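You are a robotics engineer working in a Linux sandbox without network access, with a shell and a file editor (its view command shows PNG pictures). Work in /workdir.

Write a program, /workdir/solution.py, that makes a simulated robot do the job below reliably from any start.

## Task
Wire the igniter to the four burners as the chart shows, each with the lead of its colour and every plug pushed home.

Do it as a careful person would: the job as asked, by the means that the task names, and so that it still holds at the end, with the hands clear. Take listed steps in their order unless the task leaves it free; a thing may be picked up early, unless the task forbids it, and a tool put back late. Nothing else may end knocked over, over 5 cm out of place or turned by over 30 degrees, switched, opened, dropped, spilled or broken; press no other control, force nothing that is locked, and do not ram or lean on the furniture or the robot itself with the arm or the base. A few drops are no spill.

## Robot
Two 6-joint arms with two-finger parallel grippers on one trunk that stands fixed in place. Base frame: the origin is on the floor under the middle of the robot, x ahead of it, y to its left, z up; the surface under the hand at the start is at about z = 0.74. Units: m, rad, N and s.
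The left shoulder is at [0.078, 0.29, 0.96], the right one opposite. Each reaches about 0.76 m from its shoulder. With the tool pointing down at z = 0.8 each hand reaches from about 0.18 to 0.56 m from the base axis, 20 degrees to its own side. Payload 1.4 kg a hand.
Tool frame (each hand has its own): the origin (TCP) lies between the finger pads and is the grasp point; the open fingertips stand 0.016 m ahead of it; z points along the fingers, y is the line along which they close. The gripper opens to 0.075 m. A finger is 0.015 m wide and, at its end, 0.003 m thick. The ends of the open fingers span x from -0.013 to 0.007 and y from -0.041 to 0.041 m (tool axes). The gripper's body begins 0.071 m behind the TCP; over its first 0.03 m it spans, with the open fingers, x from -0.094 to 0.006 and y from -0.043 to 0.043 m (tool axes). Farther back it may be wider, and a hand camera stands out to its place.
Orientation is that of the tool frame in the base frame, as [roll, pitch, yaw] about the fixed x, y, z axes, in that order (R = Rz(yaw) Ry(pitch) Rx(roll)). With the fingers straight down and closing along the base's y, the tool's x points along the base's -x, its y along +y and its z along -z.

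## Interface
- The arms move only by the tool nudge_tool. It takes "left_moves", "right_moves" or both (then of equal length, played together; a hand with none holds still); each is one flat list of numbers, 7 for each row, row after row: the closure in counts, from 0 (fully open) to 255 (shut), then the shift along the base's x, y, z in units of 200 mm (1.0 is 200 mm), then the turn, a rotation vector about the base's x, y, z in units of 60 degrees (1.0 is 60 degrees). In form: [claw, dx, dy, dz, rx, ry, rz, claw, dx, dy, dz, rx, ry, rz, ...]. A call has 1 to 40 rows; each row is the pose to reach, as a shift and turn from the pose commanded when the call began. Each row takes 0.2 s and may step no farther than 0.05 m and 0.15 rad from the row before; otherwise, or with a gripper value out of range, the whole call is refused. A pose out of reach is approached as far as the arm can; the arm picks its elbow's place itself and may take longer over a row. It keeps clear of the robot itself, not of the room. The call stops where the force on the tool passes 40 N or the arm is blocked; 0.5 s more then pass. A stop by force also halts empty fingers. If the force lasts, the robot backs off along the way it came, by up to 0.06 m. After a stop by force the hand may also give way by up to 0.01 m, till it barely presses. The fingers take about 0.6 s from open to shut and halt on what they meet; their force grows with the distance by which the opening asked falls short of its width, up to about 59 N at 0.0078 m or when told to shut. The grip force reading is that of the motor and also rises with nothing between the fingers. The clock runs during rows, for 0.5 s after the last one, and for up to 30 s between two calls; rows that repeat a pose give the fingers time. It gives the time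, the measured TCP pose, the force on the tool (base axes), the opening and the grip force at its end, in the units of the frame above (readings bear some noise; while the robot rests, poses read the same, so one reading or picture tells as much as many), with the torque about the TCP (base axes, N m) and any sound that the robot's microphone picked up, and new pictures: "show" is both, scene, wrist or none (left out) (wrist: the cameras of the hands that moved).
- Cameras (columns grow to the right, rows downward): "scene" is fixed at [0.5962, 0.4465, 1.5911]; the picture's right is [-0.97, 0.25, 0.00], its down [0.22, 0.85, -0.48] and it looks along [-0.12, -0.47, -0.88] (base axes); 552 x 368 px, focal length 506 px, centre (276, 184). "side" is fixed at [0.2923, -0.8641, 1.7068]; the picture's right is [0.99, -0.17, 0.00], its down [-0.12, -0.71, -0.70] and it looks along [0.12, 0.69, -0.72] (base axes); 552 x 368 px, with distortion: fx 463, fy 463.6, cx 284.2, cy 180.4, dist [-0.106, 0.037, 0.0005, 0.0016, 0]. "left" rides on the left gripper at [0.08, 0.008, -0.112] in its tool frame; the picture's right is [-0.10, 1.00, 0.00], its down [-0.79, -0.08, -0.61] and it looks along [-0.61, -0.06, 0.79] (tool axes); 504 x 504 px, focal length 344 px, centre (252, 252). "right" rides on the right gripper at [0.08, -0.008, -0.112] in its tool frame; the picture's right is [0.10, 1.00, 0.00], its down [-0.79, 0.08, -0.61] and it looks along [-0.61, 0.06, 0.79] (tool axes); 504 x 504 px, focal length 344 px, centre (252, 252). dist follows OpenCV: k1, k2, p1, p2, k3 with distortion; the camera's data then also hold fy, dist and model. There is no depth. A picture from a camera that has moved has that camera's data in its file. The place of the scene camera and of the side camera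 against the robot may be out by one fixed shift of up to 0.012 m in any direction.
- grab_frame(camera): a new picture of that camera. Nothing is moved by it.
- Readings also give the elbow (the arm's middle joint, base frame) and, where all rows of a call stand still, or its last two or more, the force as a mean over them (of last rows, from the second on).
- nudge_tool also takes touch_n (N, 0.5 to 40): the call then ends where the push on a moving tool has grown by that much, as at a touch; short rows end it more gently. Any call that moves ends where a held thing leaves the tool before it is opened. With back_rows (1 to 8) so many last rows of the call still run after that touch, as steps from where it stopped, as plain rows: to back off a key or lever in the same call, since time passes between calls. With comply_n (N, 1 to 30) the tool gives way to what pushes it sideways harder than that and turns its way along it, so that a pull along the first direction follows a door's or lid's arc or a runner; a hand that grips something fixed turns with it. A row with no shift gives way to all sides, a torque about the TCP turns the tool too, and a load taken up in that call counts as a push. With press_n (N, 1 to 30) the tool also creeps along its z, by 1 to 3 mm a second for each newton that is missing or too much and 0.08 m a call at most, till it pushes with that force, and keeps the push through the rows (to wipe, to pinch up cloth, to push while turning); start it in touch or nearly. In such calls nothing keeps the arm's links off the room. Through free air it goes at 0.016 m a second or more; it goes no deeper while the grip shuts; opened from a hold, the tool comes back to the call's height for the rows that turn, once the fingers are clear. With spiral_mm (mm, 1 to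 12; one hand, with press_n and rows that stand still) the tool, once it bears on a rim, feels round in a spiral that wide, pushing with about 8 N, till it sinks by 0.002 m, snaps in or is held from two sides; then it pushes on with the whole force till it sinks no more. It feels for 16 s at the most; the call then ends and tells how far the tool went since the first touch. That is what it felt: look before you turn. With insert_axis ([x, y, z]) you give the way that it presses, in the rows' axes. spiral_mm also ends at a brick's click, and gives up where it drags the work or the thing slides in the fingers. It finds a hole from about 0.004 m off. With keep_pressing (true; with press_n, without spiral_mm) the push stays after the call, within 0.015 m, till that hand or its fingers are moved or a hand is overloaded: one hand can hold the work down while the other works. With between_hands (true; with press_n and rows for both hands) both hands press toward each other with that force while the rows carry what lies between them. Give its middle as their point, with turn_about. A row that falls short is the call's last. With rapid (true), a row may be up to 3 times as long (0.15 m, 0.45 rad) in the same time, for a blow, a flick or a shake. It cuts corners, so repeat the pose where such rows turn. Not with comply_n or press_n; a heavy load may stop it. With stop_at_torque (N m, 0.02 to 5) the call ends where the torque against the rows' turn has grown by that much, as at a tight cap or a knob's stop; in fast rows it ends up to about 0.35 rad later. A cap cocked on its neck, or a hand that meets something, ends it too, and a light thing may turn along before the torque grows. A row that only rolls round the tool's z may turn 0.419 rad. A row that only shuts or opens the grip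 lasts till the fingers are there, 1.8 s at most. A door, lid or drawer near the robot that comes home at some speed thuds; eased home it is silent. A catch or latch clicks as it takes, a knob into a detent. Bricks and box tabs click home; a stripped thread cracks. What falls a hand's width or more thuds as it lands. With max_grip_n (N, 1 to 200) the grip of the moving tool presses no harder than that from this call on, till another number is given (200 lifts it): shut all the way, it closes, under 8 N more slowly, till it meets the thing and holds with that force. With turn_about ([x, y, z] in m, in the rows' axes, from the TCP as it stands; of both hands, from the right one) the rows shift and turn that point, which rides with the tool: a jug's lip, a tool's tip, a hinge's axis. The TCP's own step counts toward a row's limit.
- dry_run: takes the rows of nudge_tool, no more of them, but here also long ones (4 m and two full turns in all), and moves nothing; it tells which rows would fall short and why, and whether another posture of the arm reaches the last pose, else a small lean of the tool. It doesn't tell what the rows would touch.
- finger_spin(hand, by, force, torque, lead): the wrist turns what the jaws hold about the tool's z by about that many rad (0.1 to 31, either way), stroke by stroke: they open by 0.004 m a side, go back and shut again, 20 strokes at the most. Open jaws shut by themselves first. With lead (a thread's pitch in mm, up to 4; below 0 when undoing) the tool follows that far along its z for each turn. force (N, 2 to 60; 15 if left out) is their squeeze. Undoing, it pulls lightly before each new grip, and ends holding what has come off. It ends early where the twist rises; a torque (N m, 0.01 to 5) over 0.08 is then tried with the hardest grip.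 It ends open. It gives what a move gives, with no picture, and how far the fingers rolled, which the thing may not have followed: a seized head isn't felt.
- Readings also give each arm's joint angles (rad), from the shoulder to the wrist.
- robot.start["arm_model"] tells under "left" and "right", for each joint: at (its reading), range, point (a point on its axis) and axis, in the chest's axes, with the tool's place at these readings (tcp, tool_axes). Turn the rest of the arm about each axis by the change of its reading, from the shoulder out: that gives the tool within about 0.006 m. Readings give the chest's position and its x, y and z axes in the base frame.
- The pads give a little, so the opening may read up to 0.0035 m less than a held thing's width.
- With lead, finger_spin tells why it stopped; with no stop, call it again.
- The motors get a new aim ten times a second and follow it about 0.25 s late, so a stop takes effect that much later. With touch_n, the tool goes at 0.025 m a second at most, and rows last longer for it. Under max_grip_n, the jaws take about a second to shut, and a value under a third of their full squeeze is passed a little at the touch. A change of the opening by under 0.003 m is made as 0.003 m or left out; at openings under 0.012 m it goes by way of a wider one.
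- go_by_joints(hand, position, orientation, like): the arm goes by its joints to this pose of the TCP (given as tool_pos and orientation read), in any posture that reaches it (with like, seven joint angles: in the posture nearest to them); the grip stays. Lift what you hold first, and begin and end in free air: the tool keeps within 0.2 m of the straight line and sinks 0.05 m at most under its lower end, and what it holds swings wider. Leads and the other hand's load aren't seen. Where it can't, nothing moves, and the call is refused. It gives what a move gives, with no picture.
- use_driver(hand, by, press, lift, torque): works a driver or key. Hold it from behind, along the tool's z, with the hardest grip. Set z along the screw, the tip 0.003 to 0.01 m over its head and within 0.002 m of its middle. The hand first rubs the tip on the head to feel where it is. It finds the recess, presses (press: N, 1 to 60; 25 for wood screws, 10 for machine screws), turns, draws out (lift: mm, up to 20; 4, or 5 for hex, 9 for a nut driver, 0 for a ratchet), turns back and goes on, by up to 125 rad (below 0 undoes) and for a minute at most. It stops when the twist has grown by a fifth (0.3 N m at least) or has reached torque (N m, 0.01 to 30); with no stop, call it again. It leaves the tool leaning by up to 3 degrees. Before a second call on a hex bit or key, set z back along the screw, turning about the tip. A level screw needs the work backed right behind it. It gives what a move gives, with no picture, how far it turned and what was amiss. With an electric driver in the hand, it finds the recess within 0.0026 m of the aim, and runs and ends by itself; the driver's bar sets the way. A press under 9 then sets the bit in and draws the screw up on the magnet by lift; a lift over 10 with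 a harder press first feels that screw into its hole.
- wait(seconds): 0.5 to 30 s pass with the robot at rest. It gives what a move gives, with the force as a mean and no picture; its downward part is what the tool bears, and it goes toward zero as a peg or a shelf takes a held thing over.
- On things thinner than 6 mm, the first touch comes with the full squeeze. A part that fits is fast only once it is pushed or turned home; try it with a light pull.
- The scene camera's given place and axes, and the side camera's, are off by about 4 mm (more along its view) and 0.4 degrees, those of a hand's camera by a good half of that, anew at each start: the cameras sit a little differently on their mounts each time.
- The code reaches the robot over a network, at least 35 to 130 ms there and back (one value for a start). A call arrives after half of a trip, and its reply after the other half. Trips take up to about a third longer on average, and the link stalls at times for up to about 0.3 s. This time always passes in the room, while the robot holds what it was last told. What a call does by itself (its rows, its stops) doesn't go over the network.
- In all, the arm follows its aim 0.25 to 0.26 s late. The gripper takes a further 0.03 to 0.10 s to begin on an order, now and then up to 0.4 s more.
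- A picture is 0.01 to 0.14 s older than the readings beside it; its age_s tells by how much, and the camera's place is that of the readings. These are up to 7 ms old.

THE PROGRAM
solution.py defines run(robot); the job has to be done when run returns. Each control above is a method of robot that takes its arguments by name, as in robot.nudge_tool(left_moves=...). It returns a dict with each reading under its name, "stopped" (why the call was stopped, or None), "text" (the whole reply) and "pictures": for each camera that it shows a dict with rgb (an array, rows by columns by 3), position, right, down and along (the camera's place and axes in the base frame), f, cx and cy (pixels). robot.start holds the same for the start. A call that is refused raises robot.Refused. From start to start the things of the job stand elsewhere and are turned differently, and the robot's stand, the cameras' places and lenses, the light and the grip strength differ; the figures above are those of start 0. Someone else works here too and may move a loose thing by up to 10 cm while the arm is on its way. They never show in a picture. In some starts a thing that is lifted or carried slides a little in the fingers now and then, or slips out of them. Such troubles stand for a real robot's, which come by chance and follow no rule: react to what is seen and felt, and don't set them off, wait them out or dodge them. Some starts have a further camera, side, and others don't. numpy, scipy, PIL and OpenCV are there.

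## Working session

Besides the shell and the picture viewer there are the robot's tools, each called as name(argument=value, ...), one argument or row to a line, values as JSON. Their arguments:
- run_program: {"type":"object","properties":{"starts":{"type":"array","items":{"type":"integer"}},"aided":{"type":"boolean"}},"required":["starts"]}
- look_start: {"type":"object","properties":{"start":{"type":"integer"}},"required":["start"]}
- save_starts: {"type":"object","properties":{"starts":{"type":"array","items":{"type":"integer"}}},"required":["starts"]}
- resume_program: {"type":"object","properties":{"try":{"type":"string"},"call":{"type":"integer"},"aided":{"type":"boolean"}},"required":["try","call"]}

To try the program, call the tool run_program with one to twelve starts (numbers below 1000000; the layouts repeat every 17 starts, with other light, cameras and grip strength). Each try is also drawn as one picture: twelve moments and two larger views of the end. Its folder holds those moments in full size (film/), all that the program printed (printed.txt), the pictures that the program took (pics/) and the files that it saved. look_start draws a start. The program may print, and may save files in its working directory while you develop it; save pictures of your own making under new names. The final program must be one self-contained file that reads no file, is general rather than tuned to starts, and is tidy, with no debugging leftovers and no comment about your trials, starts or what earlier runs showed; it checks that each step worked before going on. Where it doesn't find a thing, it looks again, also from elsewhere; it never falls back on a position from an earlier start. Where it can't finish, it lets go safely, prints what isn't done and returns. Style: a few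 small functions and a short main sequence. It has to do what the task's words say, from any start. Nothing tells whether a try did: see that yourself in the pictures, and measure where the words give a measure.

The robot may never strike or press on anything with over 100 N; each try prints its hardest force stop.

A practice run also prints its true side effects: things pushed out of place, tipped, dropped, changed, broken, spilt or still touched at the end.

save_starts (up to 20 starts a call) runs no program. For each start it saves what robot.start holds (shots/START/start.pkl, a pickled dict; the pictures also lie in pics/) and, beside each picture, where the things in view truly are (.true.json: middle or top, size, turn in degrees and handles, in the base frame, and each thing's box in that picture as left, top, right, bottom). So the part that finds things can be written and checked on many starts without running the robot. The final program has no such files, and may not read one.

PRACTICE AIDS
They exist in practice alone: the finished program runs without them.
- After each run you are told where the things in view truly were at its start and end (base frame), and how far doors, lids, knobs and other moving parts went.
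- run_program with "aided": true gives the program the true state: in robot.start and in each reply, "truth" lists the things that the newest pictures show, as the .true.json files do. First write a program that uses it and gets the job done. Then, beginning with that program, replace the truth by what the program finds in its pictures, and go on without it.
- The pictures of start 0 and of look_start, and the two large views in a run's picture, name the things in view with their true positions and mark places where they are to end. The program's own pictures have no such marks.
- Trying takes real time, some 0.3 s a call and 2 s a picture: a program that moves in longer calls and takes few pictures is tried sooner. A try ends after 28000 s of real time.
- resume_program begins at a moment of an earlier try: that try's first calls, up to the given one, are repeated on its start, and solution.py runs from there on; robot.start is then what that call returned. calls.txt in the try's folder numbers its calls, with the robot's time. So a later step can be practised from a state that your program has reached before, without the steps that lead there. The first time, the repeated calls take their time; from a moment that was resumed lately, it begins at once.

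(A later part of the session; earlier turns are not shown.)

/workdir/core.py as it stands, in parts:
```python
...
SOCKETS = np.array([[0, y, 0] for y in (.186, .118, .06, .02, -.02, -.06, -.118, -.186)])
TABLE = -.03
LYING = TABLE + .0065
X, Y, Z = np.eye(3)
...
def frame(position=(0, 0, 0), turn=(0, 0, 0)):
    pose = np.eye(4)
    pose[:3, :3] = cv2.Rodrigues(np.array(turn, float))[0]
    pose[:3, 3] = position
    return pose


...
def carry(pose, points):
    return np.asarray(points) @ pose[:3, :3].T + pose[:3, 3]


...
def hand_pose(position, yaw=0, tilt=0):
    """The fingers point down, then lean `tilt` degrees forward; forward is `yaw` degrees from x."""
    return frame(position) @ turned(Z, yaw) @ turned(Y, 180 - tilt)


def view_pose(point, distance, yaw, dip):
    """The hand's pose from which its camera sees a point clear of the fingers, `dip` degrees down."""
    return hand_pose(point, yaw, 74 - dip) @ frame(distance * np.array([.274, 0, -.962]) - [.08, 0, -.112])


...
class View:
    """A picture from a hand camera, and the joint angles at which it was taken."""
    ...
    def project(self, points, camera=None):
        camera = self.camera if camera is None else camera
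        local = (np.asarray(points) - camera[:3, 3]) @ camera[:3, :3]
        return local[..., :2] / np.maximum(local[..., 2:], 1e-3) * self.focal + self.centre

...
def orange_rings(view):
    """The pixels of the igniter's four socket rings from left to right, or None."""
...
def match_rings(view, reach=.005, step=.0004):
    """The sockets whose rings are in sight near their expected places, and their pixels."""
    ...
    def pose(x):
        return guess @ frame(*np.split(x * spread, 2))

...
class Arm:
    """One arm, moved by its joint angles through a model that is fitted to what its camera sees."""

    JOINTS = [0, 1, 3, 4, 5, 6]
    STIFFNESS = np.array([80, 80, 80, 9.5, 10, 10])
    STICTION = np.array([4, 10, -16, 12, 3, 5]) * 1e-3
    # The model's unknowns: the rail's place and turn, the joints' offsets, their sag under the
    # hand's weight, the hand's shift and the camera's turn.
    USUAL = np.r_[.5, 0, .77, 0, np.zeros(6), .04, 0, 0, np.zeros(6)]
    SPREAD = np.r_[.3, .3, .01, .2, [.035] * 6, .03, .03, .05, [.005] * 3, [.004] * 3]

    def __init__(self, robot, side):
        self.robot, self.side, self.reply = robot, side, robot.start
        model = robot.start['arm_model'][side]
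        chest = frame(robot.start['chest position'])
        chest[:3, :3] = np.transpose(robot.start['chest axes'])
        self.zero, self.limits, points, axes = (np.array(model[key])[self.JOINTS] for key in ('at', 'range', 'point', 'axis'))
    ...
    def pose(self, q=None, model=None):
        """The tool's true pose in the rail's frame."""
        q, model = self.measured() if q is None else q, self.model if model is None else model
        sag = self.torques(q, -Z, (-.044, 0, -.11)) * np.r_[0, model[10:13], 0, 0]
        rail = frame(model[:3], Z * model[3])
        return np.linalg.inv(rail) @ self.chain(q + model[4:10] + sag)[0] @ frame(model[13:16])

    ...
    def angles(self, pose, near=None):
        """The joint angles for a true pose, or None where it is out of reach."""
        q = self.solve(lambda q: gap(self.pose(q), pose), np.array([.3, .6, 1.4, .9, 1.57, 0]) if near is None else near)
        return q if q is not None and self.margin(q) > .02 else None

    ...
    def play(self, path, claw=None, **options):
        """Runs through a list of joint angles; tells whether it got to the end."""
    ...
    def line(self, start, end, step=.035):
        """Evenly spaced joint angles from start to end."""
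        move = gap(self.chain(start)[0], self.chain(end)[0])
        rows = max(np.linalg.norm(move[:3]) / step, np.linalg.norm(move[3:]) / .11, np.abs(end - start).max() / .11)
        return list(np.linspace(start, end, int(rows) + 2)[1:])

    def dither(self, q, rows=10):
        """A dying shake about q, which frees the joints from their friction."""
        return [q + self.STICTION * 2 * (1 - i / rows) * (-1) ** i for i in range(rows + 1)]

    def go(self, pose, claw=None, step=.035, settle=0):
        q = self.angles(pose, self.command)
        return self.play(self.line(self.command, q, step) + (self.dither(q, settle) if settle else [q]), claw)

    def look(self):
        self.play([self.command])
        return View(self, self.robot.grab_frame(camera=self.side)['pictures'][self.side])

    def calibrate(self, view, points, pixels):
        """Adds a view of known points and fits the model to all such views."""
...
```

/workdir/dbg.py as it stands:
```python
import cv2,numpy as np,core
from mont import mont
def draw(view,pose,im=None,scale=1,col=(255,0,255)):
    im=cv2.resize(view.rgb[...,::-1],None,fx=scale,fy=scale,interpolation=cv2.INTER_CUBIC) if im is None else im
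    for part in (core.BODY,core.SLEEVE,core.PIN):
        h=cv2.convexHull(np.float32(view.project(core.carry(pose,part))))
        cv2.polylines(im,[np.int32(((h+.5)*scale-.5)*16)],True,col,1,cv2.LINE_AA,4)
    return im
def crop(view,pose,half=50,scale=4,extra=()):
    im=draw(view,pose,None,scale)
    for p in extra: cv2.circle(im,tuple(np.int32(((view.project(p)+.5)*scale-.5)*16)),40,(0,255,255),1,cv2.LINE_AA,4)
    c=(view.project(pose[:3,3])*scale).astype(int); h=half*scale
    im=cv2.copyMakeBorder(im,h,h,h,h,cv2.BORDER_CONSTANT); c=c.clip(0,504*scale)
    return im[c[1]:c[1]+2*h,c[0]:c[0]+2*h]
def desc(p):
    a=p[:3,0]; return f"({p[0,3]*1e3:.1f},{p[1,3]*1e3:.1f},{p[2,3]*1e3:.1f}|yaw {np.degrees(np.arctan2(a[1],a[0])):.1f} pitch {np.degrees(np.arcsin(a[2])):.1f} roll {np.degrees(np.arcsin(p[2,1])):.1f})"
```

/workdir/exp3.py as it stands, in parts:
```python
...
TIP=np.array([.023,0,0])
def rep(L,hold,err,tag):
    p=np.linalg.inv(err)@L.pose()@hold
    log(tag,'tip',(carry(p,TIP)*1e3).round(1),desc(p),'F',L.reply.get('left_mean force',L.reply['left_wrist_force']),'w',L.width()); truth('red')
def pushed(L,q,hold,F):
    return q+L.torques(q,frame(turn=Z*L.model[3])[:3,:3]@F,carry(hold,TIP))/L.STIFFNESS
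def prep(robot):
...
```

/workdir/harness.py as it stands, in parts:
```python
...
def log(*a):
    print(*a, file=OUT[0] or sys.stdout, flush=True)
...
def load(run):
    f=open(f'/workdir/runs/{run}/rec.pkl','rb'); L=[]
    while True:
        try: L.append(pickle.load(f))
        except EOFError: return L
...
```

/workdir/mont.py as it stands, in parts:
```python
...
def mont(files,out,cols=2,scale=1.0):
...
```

```bash
cd /workdir; d=$(ls -d runs/* | tail -1); echo $d; tail -n +10 $d/log.txt | grep -v '^ *\[*\[[ -]' ; cp $d/dbg.png v/a.png
```

```text
runs/013_start0
(-98.1,-182.3,-23.5|yaw -88.2 pitch -0.0 roll 0.0) 1.0179670318249003
(-95.7,-187.6,-30.8|yaw -89.6 pitch 2.6 roll -1.6) 0.9807182577282432
off [ 0.0001 -0.0018  0.0044 -0.0097 -0.0014 -0.0014]
width 0.0118
(-0.8,-2.2,2.3|yaw 0.8 pitch 0.9 roll 0.5) 0.7754325355831627
(-1.1,-2.2,2.5|yaw 0.7 pitch 0.9 roll 0.9) 0.7550707997389836
 [2.1728 1.3707]
 [2.0256 0.789 ]
 [2.0086 0.4318]
 [2.2268 0.1962]]
(-2.2,-2.9,-1.7|yaw 0.6 pitch 1.6 roll 0.1) 0.8757551352136097 5 [-0.0002 -0.0011 -0.0004]
pre tip [-13.5  60.3  -1.7] (-36.5,60.2,-1.6|yaw 0.3 pitch -0.1 roll 0.2) F [0.33, 0.06, -0.09] w 0.0117
   truth [([0.392, 0.231, 0.746], -25.0, 90), ([0.439, 0.06, 0.775], -90.0, 90)]
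(-3.1,-2.9,-1.5|yaw 0.6 pitch 1.3 roll 0.1) 0.8525793908712086 4 [-0.0002 -0.0009 -0.0001]
pre tip [-4.2 59.9  0. ] (-27.2,59.9,-0.0|yaw -0.0 pitch 0.1 roll 0.1) F [0.01, -0.04, -0.16] w 0.0117
   truth [([0.392, 0.231, 0.746], -27.0, 90), ([0.449, 0.06, 0.777], -91.0, 91)]
(-3.0,-2.9,-1.5|yaw 0.6 pitch 1.8 roll 0.2) 0.9320001777588386 4 [-0.0003 -0.0012 -0.0002]
pre tip [-4.  60.1  0.4] (-27.0,60.2,0.1|yaw -0.1 pitch 0.6 roll 0.3) F [0.01, -0.04, -0.16] w 0.0117
   truth [([0.392, 0.231, 0.746], -27.0, 90), ([0.449, 0.06, 0.777], -91.0, 91)]
0 0 tip [-0.3 59.7 -0.7] (-23.3,59.6,-0.6|yaw 0.1 pitch -0.2 roll 0.1) F [0.5, -0.7, -0.4] w 0.0117
   truth [([0.392, 0.231, 0.746], -28.0, 90), ([0.452, 0.06, 0.776], -90.0, 90)]
0.003 0 tip [ 2.  60.7 -0.7] (-21.0,60.6,-0.7|yaw 0.0 pitch -0.0 roll 0.0) F [0.4, -0.2, -0.7] w 0.0117
   truth [([0.392, 0.232, 0.746], -29.0, 90), ([0.455, 0.061, 0.776], -90.0, 90)]
0.006 0 tip [ 4.5 60.  -0.8] (-18.5,59.9,-0.7|yaw 0.1 pitch -0.2 roll 0.1) F [-0.4, 0.4, 0.2] w 0.0117
   truth [([0.392, 0.232, 0.746], -29.0, 90), ([0.457, 0.06, 0.776], -90.0, 90)]
0.01 0 tip [ 5.8 60.4 -0.7] (-17.2,60.5,-0.3|yaw -0.2 pitch -0.9 roll 0.5) F [-1.0, 0.1, 2.0] w 0.0117
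   truth [([0.392, 0.232, 0.746], -29.0, 90), ([0.458, 0.06, 0.776], -91.0, 89)]
0.01 3 tip [ 8.3 61.2 -0.4] (-14.7,61.2,-0.2|yaw 0.1 pitch -0.4 roll 0.3) F [-4.7, 0.1, 0.2] w 0.0117
   truth [([0.392, 0.232, 0.746], -29.0, 90), ([0.459, 0.06, 0.776], -91.0, 90)]
0.01 6 tip [ 9.8 61.6  0.2] (-13.2,61.4,0.3|yaw 0.5 pitch -0.1 roll 0.1) F [-6.4, 1.4, -1.2] w 0.0117
   truth [([0.392, 0.232, 0.746], -29.0, 90), ([0.46, 0.06, 0.776], -90.0, 90)]
0.01 9 tip [12.4 62.3  0.6] (-10.6,62.2,0.4|yaw 0.4 pitch 0.4 roll 0.1) F [-9.8, 1.1, -0.4] w 0.0117
   truth [([0.392, 0.232, 0.746], -30.0, 90), ([0.462, 0.06, 0.776], -90.0, 90)]
0.01 12 tip [13.5 62.5  0.9] (-9.5,62.2,0.5|yaw 0.8 pitch 0.9 roll 0.1) F [-11.0, 0.0, -0.8] w 0.0117
   truth [([0.392, 0.232, 0.746], -30.0, 90), ([0.462, 0.06, 0.776], -90.0, 90)]
  [49] t=96.9 heard: snap | stopped in row 15 (left hand): the arm was blocked; the commanded pose is now the measured one
0.01 15 tip [14.4 60.7 -1. ] (-8.6,60.5,-1.1|yaw 0.5 pitch 0.3 roll -0.4) F [1.2, -0.2, -0.9] w 0.0117
   truth [([0.392, 0.232, 0.746], -31.0, 90), ([0.467, 0.06, 0.776], -90.0, 90)]
0.01 0 tip [13.4 59.  -0.8] (-9.6,58.8,-1.1|yaw 0.4 pitch 0.7 roll -0.9) F [0.4, -0.4, -2.3] w 0.0117
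   truth [([0.392, 0.232, 0.746], -31.0, 90), ([0.467, 0.06, 0.776], -90.0, 91)]
0.005 0 tip [12.9 58.5 -0.3] (-10.1,58.3,-0.9|yaw 0.5 pitch 1.4 roll -1.2) F [3.0, -0.2, -3.7] w 0.0117
   truth [([0.392, 0.232, 0.746], -31.0, 90), ([0.466, 0.06, 0.776], -90.0, 91)]
0.01 -3 tip [12.1 58.  -1.2] (-10.9,58.0,-1.3|yaw 0.0 pitch 0.3 roll -0.9) F [3.9, -1.1, -2.8] w 0.0117
   truth [([0.392, 0.232, 0.746], -31.0, 90), ([0.466, 0.06, 0.776], -90.0, 91)]
END calls 52 t 105.0 real 163 cpu 9
```

View /workdir/v/a.png

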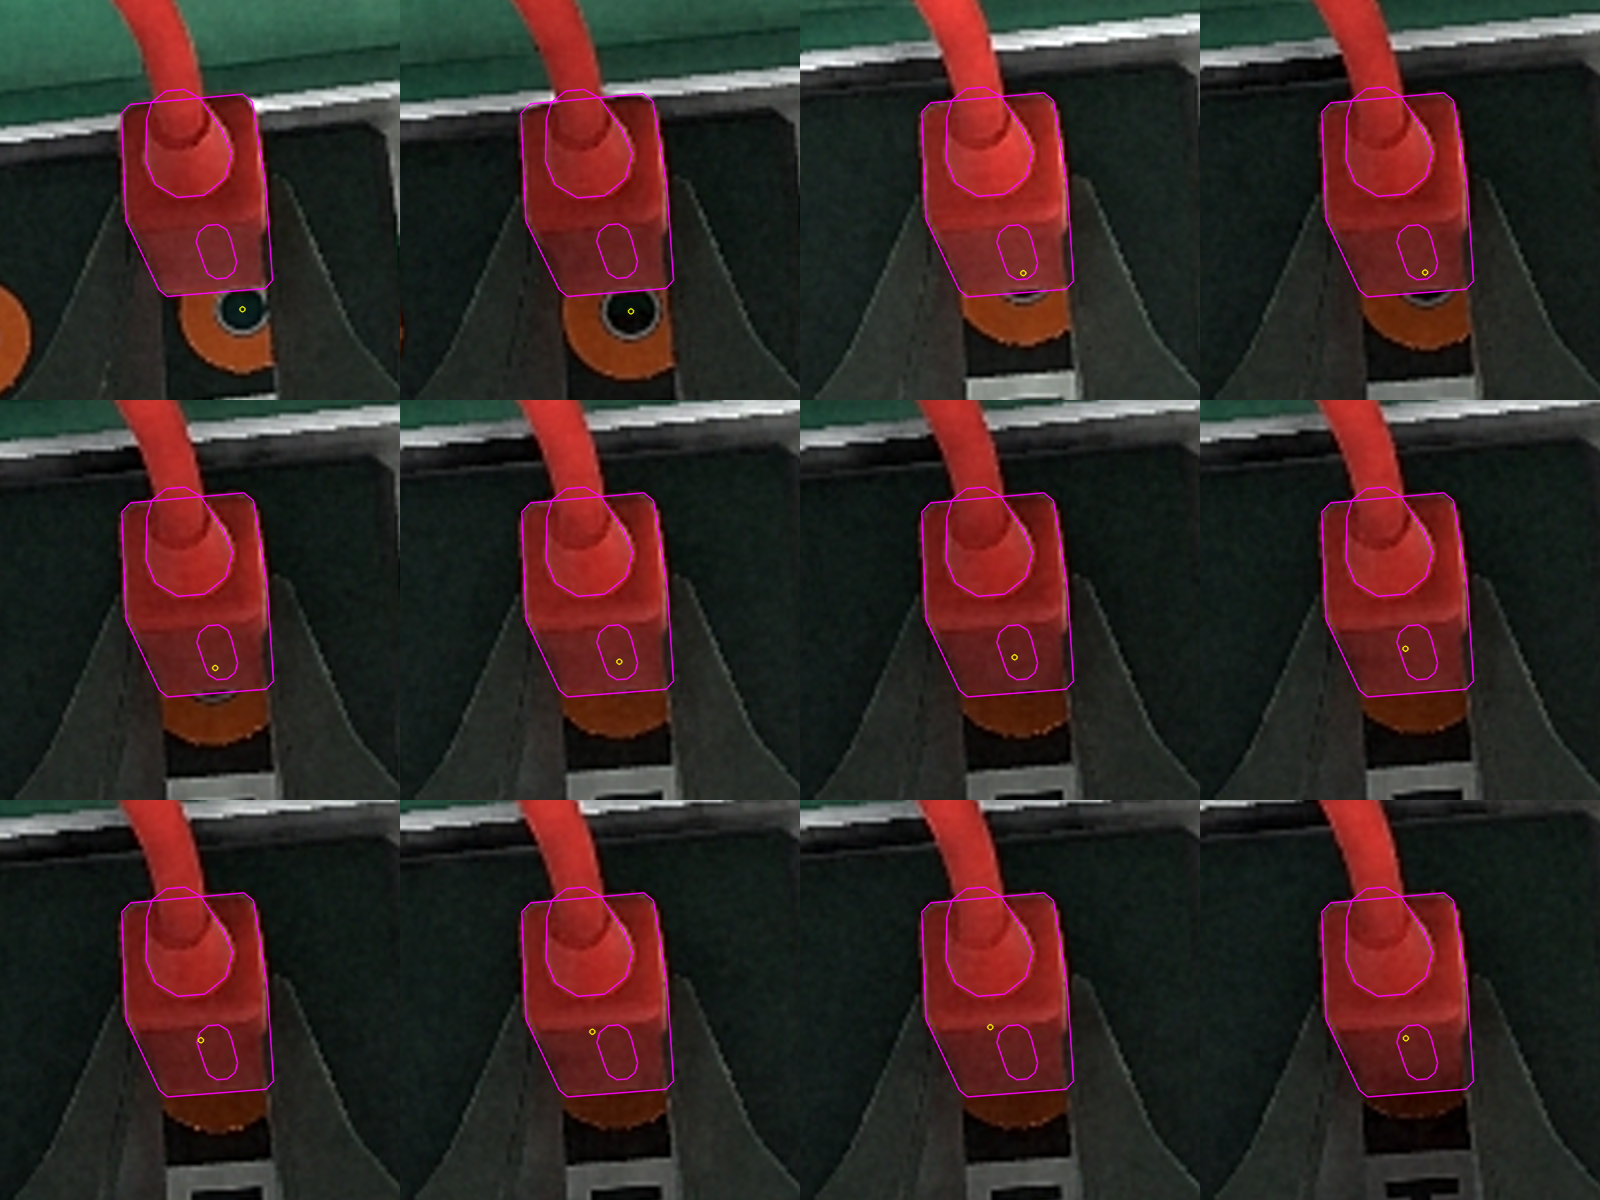

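```bash
cd /workdir; ls runs/013_start0/film; python3 -c "
import harness
L=harness.load('013_start0'); r=L[49][2]; print({k:v for k,v in r.items() if k not in('pictures','truth','text') and not k.startswith(('right','chest'))})"
```

```text
00_23s.png
01_34s.png
02_40s.png
03_52s.png
04_61s.png
05_66s.png
06_72s.png
07_78s.png
08_85s.png
09_100s.png
10_105s.png
11_105s.png
{'stopped': 'stopped in row 15 (left hand): the arm was blocked; the commanded pose is now the measured one', 't': 96.9, 'left_tool_pos': [0.4611, 0.0556, 0.7953], 'left_orientation': [3.136, 0.729, 3.122], 'left_wrist_force': [1.2, -0.2, -0.9], 'left_torque': [0.05, 0.05, -0.02], 'left_gripper_width': 0.0117, 'left_finger_force': 59.3, 'left_joint angles': [0.646, 0.614, 0.0, 1.92, -0.017, 1.977, 0.496], 'left_elbow': [0.198, 0.1961, 1.1759], "left joints allow a turn about the tool's z of": [2.618, -1.571], 'heard': 'snap', 'stops so far': 1, 'stopped in row 15 (left hand)': 'the arm was blocked; the commanded pose is now the measured one'}
```

```bash
cd /workdir; cat > exp4.py <<'E'
from exp3 import *
def main(robot):
    L,hold,err,S,ims=prep(robot)
    def at(d,y,z): return L.angles(err@frame(S-TIP+[d,y,z])@np.linalg.inv(hold),L.command)
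    for y,z in [(4,0),(3,0),(2,0),(-3,0),(-2,0),(0,4),(0,3),(0,2),(0,-3),(0,-2),(0,0)]:
        y/=1e3; z/=1e3
        q=at(-.002,y,z); L.play(L.line(L.command,q,.01)+L.dither(q,8))
        q=at(.008,y,z); q2=pushed(L,q,hold,X*5)
        L.play(L.line(L.command,q,.003)+L.line(q,q2,.004)+L.dither(q2,4),show='wrist'); rep(L,hold,err,f'{y} {z}')
        v=View(L,L.reply['pictures']['left']); ims.append(crop(v,L.pose()@hold,extra=carry(err,SOCKETS)))
        if L.reply['stopped']: break
    q=pushed(L,at(.013,0,0),hold,X*22)
    L.play(L.line(L.command,q,.015)+[q]*2,show='wrist'); rep(L,hold,err,'full')
    v=View(L,L.reply['pictures']['left']); ims.append(crop(v,L.pose()@hold,extra=carry(err,SOCKETS)))
    mont(ims[3:],'dbg.png',4)
E
cat > solution.py <<'E'
import sys; sys.path.insert(0,'/workdir')
import harness, exp4
def run(robot): harness.run(robot, exp4.main, ("013_start0",40))
E
```

```text
(no output)
```

resume_program(
  try="013_start0",
  call=40,
  aided=true,
)

```text
start 0: the program ran to its end; ended at 161 s after 23 calls; force stops 0; side effects: spark red lead b is still touched; picture: runs/014_start0/film.png
truly, at the start (base frame, m): red ignition lead middle [0.377, 0.01, 0.743]; red lead plug middle [0.379, 0.207, 0.746], turned 2.0 degrees; red lead plug middle [0.391, -0.186, 0.746], turned -178.0 degrees; yellow ignition lead middle [0.337, -0.075, 0.743]; yellow lead plug middle [0.296, 0.117, 0.746], turned 13.0 degrees; yellow lead plug middle [0.393, -0.264, 0.746], turned -166.0 degrees; blue ignition lead middle [0.322, 0.09, 0.744]; blue lead plug middle [0.333, 0.287, 0.746], turned -2.0 degrees; blue lead plug middle [0.292, -0.103, 0.747], turned 156.0 degrees; white ignition lead middle [0.431, 0.039, 0.743];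 white lead plug middle [0.45, 0.235, 0.746], turned -3.0 degrees; white lead plug middle [0.428, -0.158, 0.746], turned 177.0 degrees
truly, at the end (base frame, m): red ignition lead middle [0.349, 0.093, 0.755]; red lead plug middle [0.392, 0.232, 0.746], turned -31.0 degrees; red lead plug middle [0.467, 0.06, 0.776], turned -90.0 degrees; yellow ignition lead middle [0.338, -0.077, 0.743]; yellow lead plug middle [0.296, 0.115, 0.746], turned 12.0 degrees; yellow lead plug middle [0.393, -0.267, 0.746], turned -168.0 degrees; blue ignition lead middle [0.318, 0.091, 0.744]; blue lead plug middle [0.333, 0.287, 0.746], turned -1.0 degrees; blue lead plug middle [0.291, -0.103, 0.747], turned 159.0 degrees; white ignition lead middle [0.431, 0.039, 0.743]; white lead plug middle [0.45, 0.235, 0.746], turned -3.0 degrees; white lead plug middle [0.428, -0.158, 0.746], turned 177.0 degrees; wiring chart middle [0.745, 0.008, 0.873], turned -79.0 degrees
```

```bash
cd /workdir; d=$(ls -d runs/* | tail -1); echo $d; tail -n +30 $d/log.txt | grep -v '^ *\[*\[[ -]' | sed 's/(\[0.39[^)]*)//'; cp $d/dbg.png v/a.png
```

```text
runs/014_start0
 [2.2268 0.1962]]
(-2.2,-2.9,-1.7|yaw 0.6 pitch 1.6 roll 0.1) 0.8757551352136097 5 [-0.0002 -0.0011 -0.0004]
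pre tip [-13.5  60.3  -1.7] (-36.5,60.2,-1.6|yaw 0.3 pitch -0.1 roll 0.2) F [0.33, 0.06, -0.09] w 0.0117
   truth [, ([0.439, 0.06, 0.775], -90.0, 90)]
(-3.1,-2.9,-1.5|yaw 0.6 pitch 1.3 roll 0.1) 0.8525793908712086 4 [-0.0002 -0.0009 -0.0001]
pre tip [-4.2 59.9  0. ] (-27.2,59.9,-0.0|yaw -0.0 pitch 0.1 roll 0.1) F [0.01, -0.04, -0.16] w 0.0117
   truth [, ([0.449, 0.06, 0.777], -91.0, 91)]
(-3.0,-2.9,-1.5|yaw 0.6 pitch 1.8 roll 0.2) 0.9320001777588386 4 [-0.0003 -0.0012 -0.0002]
pre tip [-4.  60.1  0.4] (-27.0,60.2,0.1|yaw -0.1 pitch 0.6 roll 0.3) F [0.01, -0.04, -0.16] w 0.0117
   truth [, ([0.449, 0.06, 0.777], -91.0, 91)]
0.004 0.0 tip [ 9.2 61.6  0.1] (-13.8,61.6,-0.1|yaw -0.1 pitch 0.5 roll -0.3) F [-5.4, 0.1, -0.1] w 0.0117
   truth [, ([0.46, 0.06, 0.776], -91.0, 90)]
0.003 0.0 tip [ 9.2 61.6  0. ] (-13.8,61.6,-0.1|yaw 0.1 pitch 0.2 roll -0.3) F [-4.4, 0.4, -1.2] w 0.0117
   truth [, ([0.46, 0.06, 0.776], -91.0, 90)]
0.002 0.0 tip [ 9.1 61.6 -0.1] (-13.9,61.7,-0.2|yaw -0.0 pitch 0.2 roll -0.1) F [-5.1, -0.3, 0.9] w 0.0117
   truth [, ([0.46, 0.06, 0.776], -91.0, 90)]
-0.003 0.0 tip [ 6.7 56.9  0.7] (-16.3,56.9,0.7|yaw -0.1 pitch -0.1 roll 0.1) F [-6.5, 0.4, 0.5] w 0.0117
   truth [, ([0.457, 0.055, 0.777], -91.0, 90)]
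-0.002 0.0 tip [ 9.2 61.2  0. ] (-13.8,60.9,-0.1|yaw 0.6 pitch 0.2 roll 0.8) F [-6.3, 0.8, 0.7] w 0.0117
   truth [, ([0.46, 0.06, 0.776], -90.0, 90)]
0.0 0.004 tip [ 6.9 60.3  5.7] (-16.1,60.3,5.7|yaw 0.2 pitch 0.1 roll 0.2) F [-6.7, 1.4, 0.7] w 0.0117
   truth [, ([0.457, 0.059, 0.782], -90.0, 90)]
0.0 0.003 tip [ 7.  61.3  3.8] (-16.0,61.3,3.9|yaw 0.0 pitch -0.1 roll 0.2) F [-7.1, 1.5, 1.8] w 0.0117
   truth [, ([0.457, 0.06, 0.78], -91.0, 90)]
0.0 0.002 tip [ 9.2 61.5  0.1] (-13.8,61.3,0.1|yaw 0.3 pitch 0.1 roll 0.2) F [-5.0, -0.6, -0.1] w 0.0117
   truth [, ([0.459, 0.06, 0.776], -90.0, 90)]
0.0 -0.003 tip [ 9.1 61.5 -0.3] (-13.9,61.4,-0.5|yaw 0.4 pitch 0.6 roll 0.1) F [-6.8, 0.5, 0.0] w 0.0117
   truth [, ([0.46, 0.06, 0.776], -90.0, 90)]
0.0 -0.002 tip [ 9.3 61.3 -0. ] (-13.7,61.2,-0.2|yaw 0.4 pitch 0.5 roll 0.3) F [-6.2, 0.3, 0.8] w 0.0117
   truth [, ([0.46, 0.06, 0.776], -90.0, 90)]
0.0 0.0 tip [ 9.  61.6 -0.3] (-14.0,61.5,-0.4|yaw 0.4 pitch 0.3 roll 0.2) F [-3.8, 0.2, 0.9] w 0.0117
   truth [, ([0.46, 0.06, 0.776], -90.0, 90)]
  [63] t=161.4 heard: snap | stopped in row 11 (left hand): the arm was blocked; the commanded pose is now the measured one
full tip [14.5 60.8 -0.9] (-8.5,60.7,-1.1|yaw 0.4 pitch 0.3 roll -0.0) F [-22.67, 2.25, -1.18] w 0.0117
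   truth [, ([0.467, 0.06, 0.776], -90.0, 90)]
END calls 63 t 161.4 real 184 cpu 9
```

```bash
cd /workdir; python3 - <<'E'
s=open('core.py').read()
s=s.replace("TABLE = -.03\n","TABLE = -.036\n").replace("np.r_[.5, 0, .77, 0,","np.r_[.5, 0, .776, 0,")
s=s.replace('''        self.play([self.command])
        return View(self, self.robot.grab_frame(camera=self.side)['pictures'][self.side])''','''        self.play([self.command], show='wrist')
        return View(self, self.reply['pictures'][self.side])''')
open('core.py','w').write(s)
E
cat > exp5.py <<'E'
from core import *
def park(arm):
    s=1 if arm.side=='left' else -1
    arm.play(arm.line(arm.command,np.array([-.3,-.1,1.8,1.35,1.57,-.3])))
def learn(arm):
    s=1 if arm.side=='left' else -1
    poses=[hand_pose([-.17,0,.22],0,20)]+[view_pose([0,y*s,0],d,yaw*s,dip) for y,d,yaw,dip in[(0,.26,0,48),(0,.25,-50,45),(0,.25,40,42),(.06,.22,0,28)]]
    for i,p in enumerate(poses):
        if arm.angles(p,arm.command) is None: log('unreachable',i); continue
        arm.go(p,255); v=arm.look(); o=orange_rings(v)
        if o is not None: arm.calibrate(v,SOCKETS[2:6],o)
        m=match_rings(v)
        if len(m[0]): log(arm.side,i,o is not None,len(m[0]),np.abs(v.project(m[0])-m[1]).max().round(1),arm.calibrate(v,*m).round(2))
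    log(arm.model)
    out=[]
    for i,p in enumerate([hand_pose([-.14,0,.2],0,52),view_pose([-.12,.2*s,LYING],.40,0,64)]):
        if arm.angles(p,arm.command) is None: log('unreachable',i+5); out.append(None); continue
        arm.go(p,255); out.append(arm.look())
    return out
def main(robot):
    L,R=Arm(robot,'left'),Arm(robot,'right')
    park(R); a=learn(L); park(L); b=learn(R); park(R)
    return L,R,a,b
E
cat > solution.py <<'E'
import sys; sys.path.insert(0,'/workdir')
import harness, exp5
def run(robot): harness.run(robot, exp5.main)
E
```

```text
(no output)
```

run_program(
  starts=[0,1,2,3,4,5,6,7,8],
)

```text
start 0: the program ran to its end; ended at 62 s after 31 calls; force stops 0; side effects: none; picture: runs/015_start0/film.png
truly, at the start (base frame, m): red ignition lead middle [0.377, 0.01, 0.743]; red lead plug middle [0.379, 0.207, 0.746], turned 2.0 degrees; red lead plug middle [0.391, -0.186, 0.746], turned -178.0 degrees; yellow ignition lead middle [0.337, -0.075, 0.743]; yellow lead plug middle [0.296, 0.117, 0.746], turned 13.0 degrees; yellow lead plug middle [0.393, -0.264, 0.746], turned -166.0 degrees; blue ignition lead middle [0.322, 0.09, 0.744]; blue lead plug middle [0.333, 0.287, 0.746], turned -2.0 degrees; blue lead plug middle [0.292, -0.103, 0.747], turned 156.0 degrees; white ignition lead middle [0.431, 0.039, 0.743]; white lead plug middle [0.45, 0.235, 0.746], turned -3.0 degrees; white lead plug middle [0.428, -0.158, 0.746], turned 177.0 degrees
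truly, at the end (base frame, m): red ignition lead middle [0.377, 0.01, 0.743]; red lead plug middle [0.379, 0.207, 0.746], turned 2.0 degrees; red lead plug middle [0.391, -0.186, 0.746], turned -178.0 degrees; yellow ignition lead middle [0.337, -0.075, 0.743]; yellow lead plug middle [0.296, 0.117, 0.746], turned 13.0 degrees; yellow lead plug middle [0.393, -0.264, 0.746], turned -166.0 degrees; blue ignition lead middle [0.322, 0.09, 0.744]; blue lead plug middle [0.333, 0.287, 0.746], turned -2.0 degrees; blue lead plug middle [0.292, -0.103, 0.747], turned 156.0 degrees; white ignition lead middle [0.431, 0.039, 0.743]; white lead plug middle [0.45, 0.235, 0.746], turned -3.0 degrees; white lead plug middle [0.428, -0.158, 0.746], turned 177.0 degrees

start 1: the program ran to its end; ended at 51 s after 27 calls; force stops 0; side effects: none; picture: runs/015_start1/film.png
truly, at the start (base frame, m): red ignition lead middle [0.43, 0.0, 0.743]; red lead plug middle [0.45, 0.196, 0.746], turned -6.0 degrees; red lead plug middle [0.435, -0.196, 0.746], turned -180.0 degrees; yellow ignition lead middle [0.323, 0.024, 0.743]; yellow lead plug middle [0.329, 0.221, 0.746], turned 1.0 degrees; yellow lead plug middle [0.333, -0.172, 0.746], turned -180.0 degrees; blue ignition lead middle [0.411, 0.083, 0.743]; blue lead plug middle [0.389, -0.112, 0.746], turned 171.0 degrees; white ignition lead middle [0.475, 0.05, 0.743]; white lead plug middle [0.49, 0.246, 0.746], turned -2.0 degrees; white lead plug middle [0.475, -0.147, 0.746], turned 178.0 degrees
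truly, at the end (base frame, m): red ignition lead middle [0.43, 0.0, 0.743]; red lead plug middle [0.45, 0.196, 0.746], turned -6.0 degrees; red lead plug middle [0.435, -0.196, 0.746], turned -180.0 degrees; yellow ignition lead middle [0.323, 0.024, 0.743]; yellow lead plug middle [0.329, 0.221, 0.746], turned 1.0 degrees; yellow lead plug middle [0.333, -0.172, 0.746], turned -180.0 degrees; blue ignition lead middle [0.411, 0.083, 0.743]; blue lead plug middle [0.449, 0.277, 0.746], turned -9.0 degrees; blue lead plug middle [0.389, -0.112, 0.746], turned 171.0 degrees; white ignition lead middle [0.475, 0.05, 0.743]; white lead plug middle [0.49, 0.246, 0.746], turned -2.0 degrees; white lead plug middle [0.475, -0.147, 0.746], turned 178.0 degrees

start 2: the program ran to its end; ended at 52 s after 27 calls; force stops 0; side effects: none; picture: runs/015_start2/film.png
truly, at the start (base frame, m): red ignition lead middle [0.502, 0.01, 0.743]; red lead plug middle [0.492, 0.207, 0.746], turned 6.0 degrees; red lead plug middle [0.527, -0.186, 0.746], turned -171.0 degrees; yellow ignition lead middle [0.358, 0.187, 0.743]; yellow lead plug middle [0.368, 0.384, 0.746], turned -1.0 degrees; yellow lead plug middle [0.364, -0.01, 0.746], turned 179.0 degrees; blue ignition lead middle [0.406, 0.128, 0.743]; blue lead plug middle [0.411, 0.325, 0.746], turned 1.0 degrees; blue lead plug middle [0.416, -0.068, 0.746], turned -179.0 degrees; white ignition lead middle [0.469, 0.168, 0.743]; white lead plug middle [0.468, 0.365, 0.746], turned 3.0 degrees; white lead plug middle [0.485, -0.028, 0.746], turned -177.0 degrees
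truly, at the end (base frame, m): red ignition lead middle [0.502, 0.01, 0.743]; red lead plug middle [0.492, 0.207, 0.746], turned 6.0 degrees; red lead plug middle [0.527, -0.186, 0.746], turned -171.0 degrees; yellow ignition lead middle [0.358, 0.187, 0.743]; yellow lead plug middle [0.368, 0.384, 0.746], turned -1.0 degrees; yellow lead plug middle [0.364, -0.01, 0.746], turned 179.0 degrees; blue ignition lead middle [0.406, 0.128, 0.743]; blue lead plug middle [0.411, 0.325, 0.746], turned 1.0 degrees; blue lead plug middle [0.416, -0.068, 0.746], turned -179.0 degrees; white ignition lead middle [0.469, 0.168, 0.743]; white lead plug middle [0.468, 0.365, 0.746], turned 3.0 degrees; white lead plug middle [0.485, -0.028, 0.746], turned -177.0 degrees

start 3: the program ran to its end; ended at 54 s after 29 calls; force stops 0; side effects: none; picture: runs/015_start3/film.png
truly, at the start (base frame, m): red ignition lead middle [0.36, -0.118, 0.743]; red lead plug middle [0.372, 0.079, 0.746], turned -1.0 degrees; red lead plug middle [0.364, -0.315, 0.746], turned 179.0 degrees; yellow ignition lead middle [0.265, -0.106, 0.743]; yellow lead plug middle [0.265, 0.091, 0.746], turned 2.0 degrees; yellow lead plug middle [0.28, -0.303, 0.746], turned -178.0 degrees; blue ignition lead middle [0.442, 0.052, 0.743]; blue lead plug middle [0.451, 0.247, 0.746], turned -2.0 degrees; blue lead plug middle [0.45, -0.143, 0.746], turned 174.0 degrees; white ignition lead middle [0.43, -0.127, 0.744]; white lead plug middle [0.447, 0.068, 0.747], turned 3.0 degrees; white lead plug middle [0.431, -0.323, 0.746], turned -177.0 degrees
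truly, at the end (base frame, m): red ignition lead middle [0.36, -0.118, 0.743]; red lead plug middle [0.372, 0.079, 0.746], turned -1.0 degrees; red lead plug middle [0.364, -0.315, 0.746], turned 179.0 degrees; yellow ignition lead middle [0.265, -0.106, 0.743]; yellow lead plug middle [0.265, 0.091, 0.746], turned 2.0 degrees; yellow lead plug middle [0.28, -0.303, 0.746], turned -178.0 degrees; blue ignition lead middle [0.442, 0.052, 0.743]; blue lead plug middle [0.451, 0.247, 0.746], turned -2.0 degrees; blue lead plug middle [0.45, -0.143, 0.746], turned 174.0 degrees; white ignition lead middle [0.43, -0.127, 0.744]; white lead plug middle [0.447, 0.068, 0.747], turned 3.0 degrees; white lead plug middle [0.431, -0.323, 0.746], turned -177.0 degrees

start 4: the program ran to its end; ended at 54 s after 29 calls; force stops 0; side effects: none; picture: runs/015_start4/film.png
truly, at the start (base frame, m): red ignition lead middle [0.408, -0.114, 0.744]; red lead plug middle [0.446, 0.077, 0.746], turned -7.0 degrees; red lead plug middle [0.41, -0.308, 0.746], turned -175.0 degrees; yellow ignition lead middle [0.324, 0.021, 0.743]; yellow lead plug middle [0.362, 0.214, 0.746], turned -8.0 degrees; yellow lead plug middle [0.304, -0.175, 0.746], turned 178.0 degrees; blue ignition lead middle [0.341, -0.129, 0.743]; blue lead plug middle [0.377, 0.063, 0.746], turned -11.0 degrees; blue lead plug middle [0.341, -0.325, 0.746], turned -179.0 degrees; white ignition lead middle [0.404, -0.037, 0.743]; white lead plug middle [0.402, 0.156, 0.746], turned -1.0 degrees; white lead plug middle [0.448, -0.225, 0.746], turned -170.0 degrees
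truly, at the end (base frame, m): red ignition lead middle [0.408, -0.114, 0.744]; red lead plug middle [0.446, 0.077, 0.746], turned -7.0 degrees; red lead plug middle [0.41, -0.308, 0.746], turned -175.0 degrees; yellow ignition lead middle [0.324, 0.021, 0.743]; yellow lead plug middle [0.362, 0.214, 0.746], turned -8.0 degrees; yellow lead plug middle [0.304, -0.175, 0.746], turned 178.0 degrees; blue ignition lead middle [0.341, -0.129, 0.743]; blue lead plug middle [0.377, 0.063, 0.746], turned -11.0 degrees; blue lead plug middle [0.341, -0.325, 0.746], turned -179.0 degrees; white ignition lead middle [0.404, -0.037, 0.743]; white lead plug middle [0.402, 0.156, 0.746], turned -1.0 degrees; white lead plug middle [0.448, -0.225, 0.746], turned -170.0 degrees

start 5: the program ran to its end; ended at 54 s after 29 calls; force stops 0; side effects: none; picture: runs/015_start5/film.png
truly, at the start (base frame, m): red ignition lead middle [0.383, 0.019, 0.746]; red lead plug middle [0.329, 0.208, 0.746], turned 100.0 degrees; red lead plug middle [0.461, -0.163, 0.746], turned 129.0 degrees; yellow ignition lead middle [0.302, -0.036, 0.743]; yellow lead plug middle [0.308, 0.161, 0.746], turned 1.0 degrees; yellow lead plug middle [0.312, -0.233, 0.746], turned -179.0 degrees; blue ignition lead middle [0.341, 0.062, 0.743]; blue lead plug middle [0.416, 0.239, 0.746], turned -26.0 degrees; blue lead plug middle [0.331, -0.129, 0.746], turned -175.0 degrees; white ignition lead middle [0.438, -0.109, 0.743]; white lead plug middle [0.446, 0.087, 0.746], turned 11.0 degrees; white lead plug middle [0.418, -0.305, 0.746], turned 175.0 degrees
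truly, at the end (base frame, m): red ignition lead middle [0.383, 0.019, 0.746]; red lead plug middle [0.329, 0.208, 0.746], turned 100.0 degrees; red lead plug middle [0.461, -0.163, 0.746], turned 129.0 degrees; yellow ignition lead middle [0.302, -0.036, 0.743]; yellow lead plug middle [0.308, 0.161, 0.746], turned 1.0 degrees; yellow lead plug middle [0.312, -0.233, 0.746], turned -179.0 degrees; blue ignition lead middle [0.341, 0.062, 0.743]; blue lead plug middle [0.416, 0.239, 0.746], turned -26.0 degrees; blue lead plug middle [0.331, -0.129, 0.746], turned -175.0 degrees; white ignition lead middle [0.438, -0.109, 0.743]; white lead plug middle [0.446, 0.087, 0.746], turned 11.0 degrees; white lead plug middle [0.418, -0.305, 0.746], turned 175.0 degrees

start 6: the program ran to its end; ended at 54 s after 29 calls; force stops 0; side effects: none; picture: runs/015_start6/film.png
truly, at the start (base frame, m): red ignition lead middle [0.419, 0.069, 0.744]; red lead plug middle [0.427, 0.26, 0.746], turned -11.0 degrees; red lead plug middle [0.463, -0.12, 0.746], turned -170.0 degrees; yellow ignition lead middle [0.282, 0.02, 0.743]; yellow lead plug middle [0.311, 0.214, 0.746], turned -6.0 degrees; yellow lead plug middle [0.268, -0.177, 0.746], turned 174.0 degrees; blue ignition lead middle [0.33, -0.112, 0.743]; blue lead plug middle [0.346, 0.084, 0.746], turned -2.0 degrees; blue lead plug middle [0.329, -0.309, 0.746], turned 178.0 degrees; white ignition lead middle [0.419, 0.002, 0.743]; white lead plug middle [0.455, 0.193, 0.746], turned 2.0 degrees; white lead plug middle [0.411, -0.191, 0.746], turned -172.0 degrees
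truly, at the end (base frame, m): red ignition lead middle [0.419, 0.069, 0.744]; red lead plug middle [0.427, 0.26, 0.746], turned -11.0 degrees; red lead plug middle [0.463, -0.12, 0.746], turned -170.0 degrees; yellow ignition lead middle [0.282, 0.02, 0.743]; yellow lead plug middle [0.311, 0.214, 0.746], turned -6.0 degrees; yellow lead plug middle [0.268, -0.177, 0.746], turned 174.0 degrees; blue ignition lead middle [0.33, -0.112, 0.743]; blue lead plug middle [0.346, 0.084, 0.746], turned -2.0 degrees; blue lead plug middle [0.329, -0.309, 0.746], turned 178.0 degrees; white ignition lead middle [0.419, 0.002, 0.743]; white lead plug middle [0.455, 0.193, 0.746], turned 2.0 degrees; white lead plug middle [0.411, -0.191, 0.746], turned -172.0 degrees

start 7: the program ran to its end; ended at 53 s after 27 calls; force stops 0; side effects: none; picture: runs/015_start7/film.png
truly, at the start (base frame, m): red ignition lead middle [0.422, -0.153, 0.744]; red lead plug middle [0.38, 0.04, 0.747], turned 9.0 degrees; red lead plug middle [0.46, -0.344, 0.746], turned 175.0 degrees; yellow ignition lead middle [0.388, -0.209, 0.743]; yellow lead plug middle [0.444, -0.02, 0.746], turned -12.0 degrees; yellow lead plug middle [0.346, -0.402, 0.746], turned 169.0 degrees; blue ignition lead middle [0.353, -0.184, 0.743]; blue lead plug middle [0.333, 0.01, 0.746], turned 4.0 degrees; blue lead plug middle [0.407, -0.372, 0.746], turned -167.0 degrees; white ignition lead middle [0.37, -0.092, 0.744]; white lead plug middle [0.402, 0.103, 0.746], turned -6.0 degrees; white lead plug middle [0.356, -0.288, 0.748], turned 176.0 degrees
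truly, at the end (base frame, m): red ignition lead middle [0.422, -0.153, 0.744]; red lead plug middle [0.38, 0.04, 0.747], turned 9.0 degrees; red lead plug middle [0.46, -0.344, 0.746], turned 175.0 degrees; yellow ignition lead middle [0.388, -0.209, 0.743]; yellow lead plug middle [0.444, -0.02, 0.746], turned -12.0 degrees; yellow lead plug middle [0.346, -0.402, 0.746], turned 169.0 degrees; blue ignition lead middle [0.353, -0.184, 0.743]; blue lead plug middle [0.333, 0.01, 0.746], turned 4.0 degrees; blue lead plug middle [0.407, -0.372, 0.746], turned -167.0 degrees; white ignition lead middle [0.37, -0.092, 0.744]; white lead plug middle [0.402, 0.103, 0.746], turned -6.0 degrees; white lead plug middle [0.356, -0.288, 0.748], turned 176.0 degrees

start 8: the program ran to its end; ended at 57 s after 29 calls; force stops 0; side effects: none; picture: runs/015_start8/film.png
truly, at the start (base frame, m): red ignition lead middle [0.386, -0.114, 0.743]; red lead plug middle [0.383, 0.083, 0.746], turned 3.0 degrees; red lead plug middle [0.404, -0.31, 0.746], turned -177.0 degrees; yellow ignition lead middle [0.29, -0.134, 0.744]; yellow lead plug middle [0.314, 0.061, 0.747], turned -4.0 degrees; yellow lead plug middle [0.288, -0.33, 0.746], turned 179.0 degrees; blue ignition lead middle [0.302, 0.002, 0.743]; blue lead plug middle [0.286, 0.198, 0.746], turned 4.0 degrees; blue lead plug middle [0.335, -0.193, 0.746], turned -173.0 degrees; white ignition lead middle [0.435, -0.022, 0.743]; white lead plug middle [0.441, 0.174, 0.746], turned 1.0 degrees; white lead plug middle [0.445, -0.219, 0.746], turned -179.0 degrees; wiring chart middle [0.69, 0.071, 0.873], turned -89.0 degrees
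truly, at the end (base frame, m): red ignition lead middle [0.386, -0.114, 0.743]; red lead plug middle [0.383, 0.083, 0.746], turned 3.0 degrees; red lead plug middle [0.404, -0.31, 0.746], turned -177.0 degrees; yellow ignition lead middle [0.29, -0.134, 0.744]; yellow lead plug middle [0.314, 0.061, 0.747], turned -4.0 degrees; yellow lead plug middle [0.288, -0.33, 0.746], turned 179.0 degrees; blue ignition lead middle [0.302, 0.002, 0.743]; blue lead plug middle [0.286, 0.198, 0.746], turned 4.0 degrees; blue lead plug middle [0.335, -0.193, 0.746], turned -173.0 degrees; white ignition lead middle [0.435, -0.022, 0.743]; white lead plug middle [0.441, 0.174, 0.746], turned 1.0 degrees; white lead plug middle [0.445, -0.219, 0.746], turned -179.0 degrees
```

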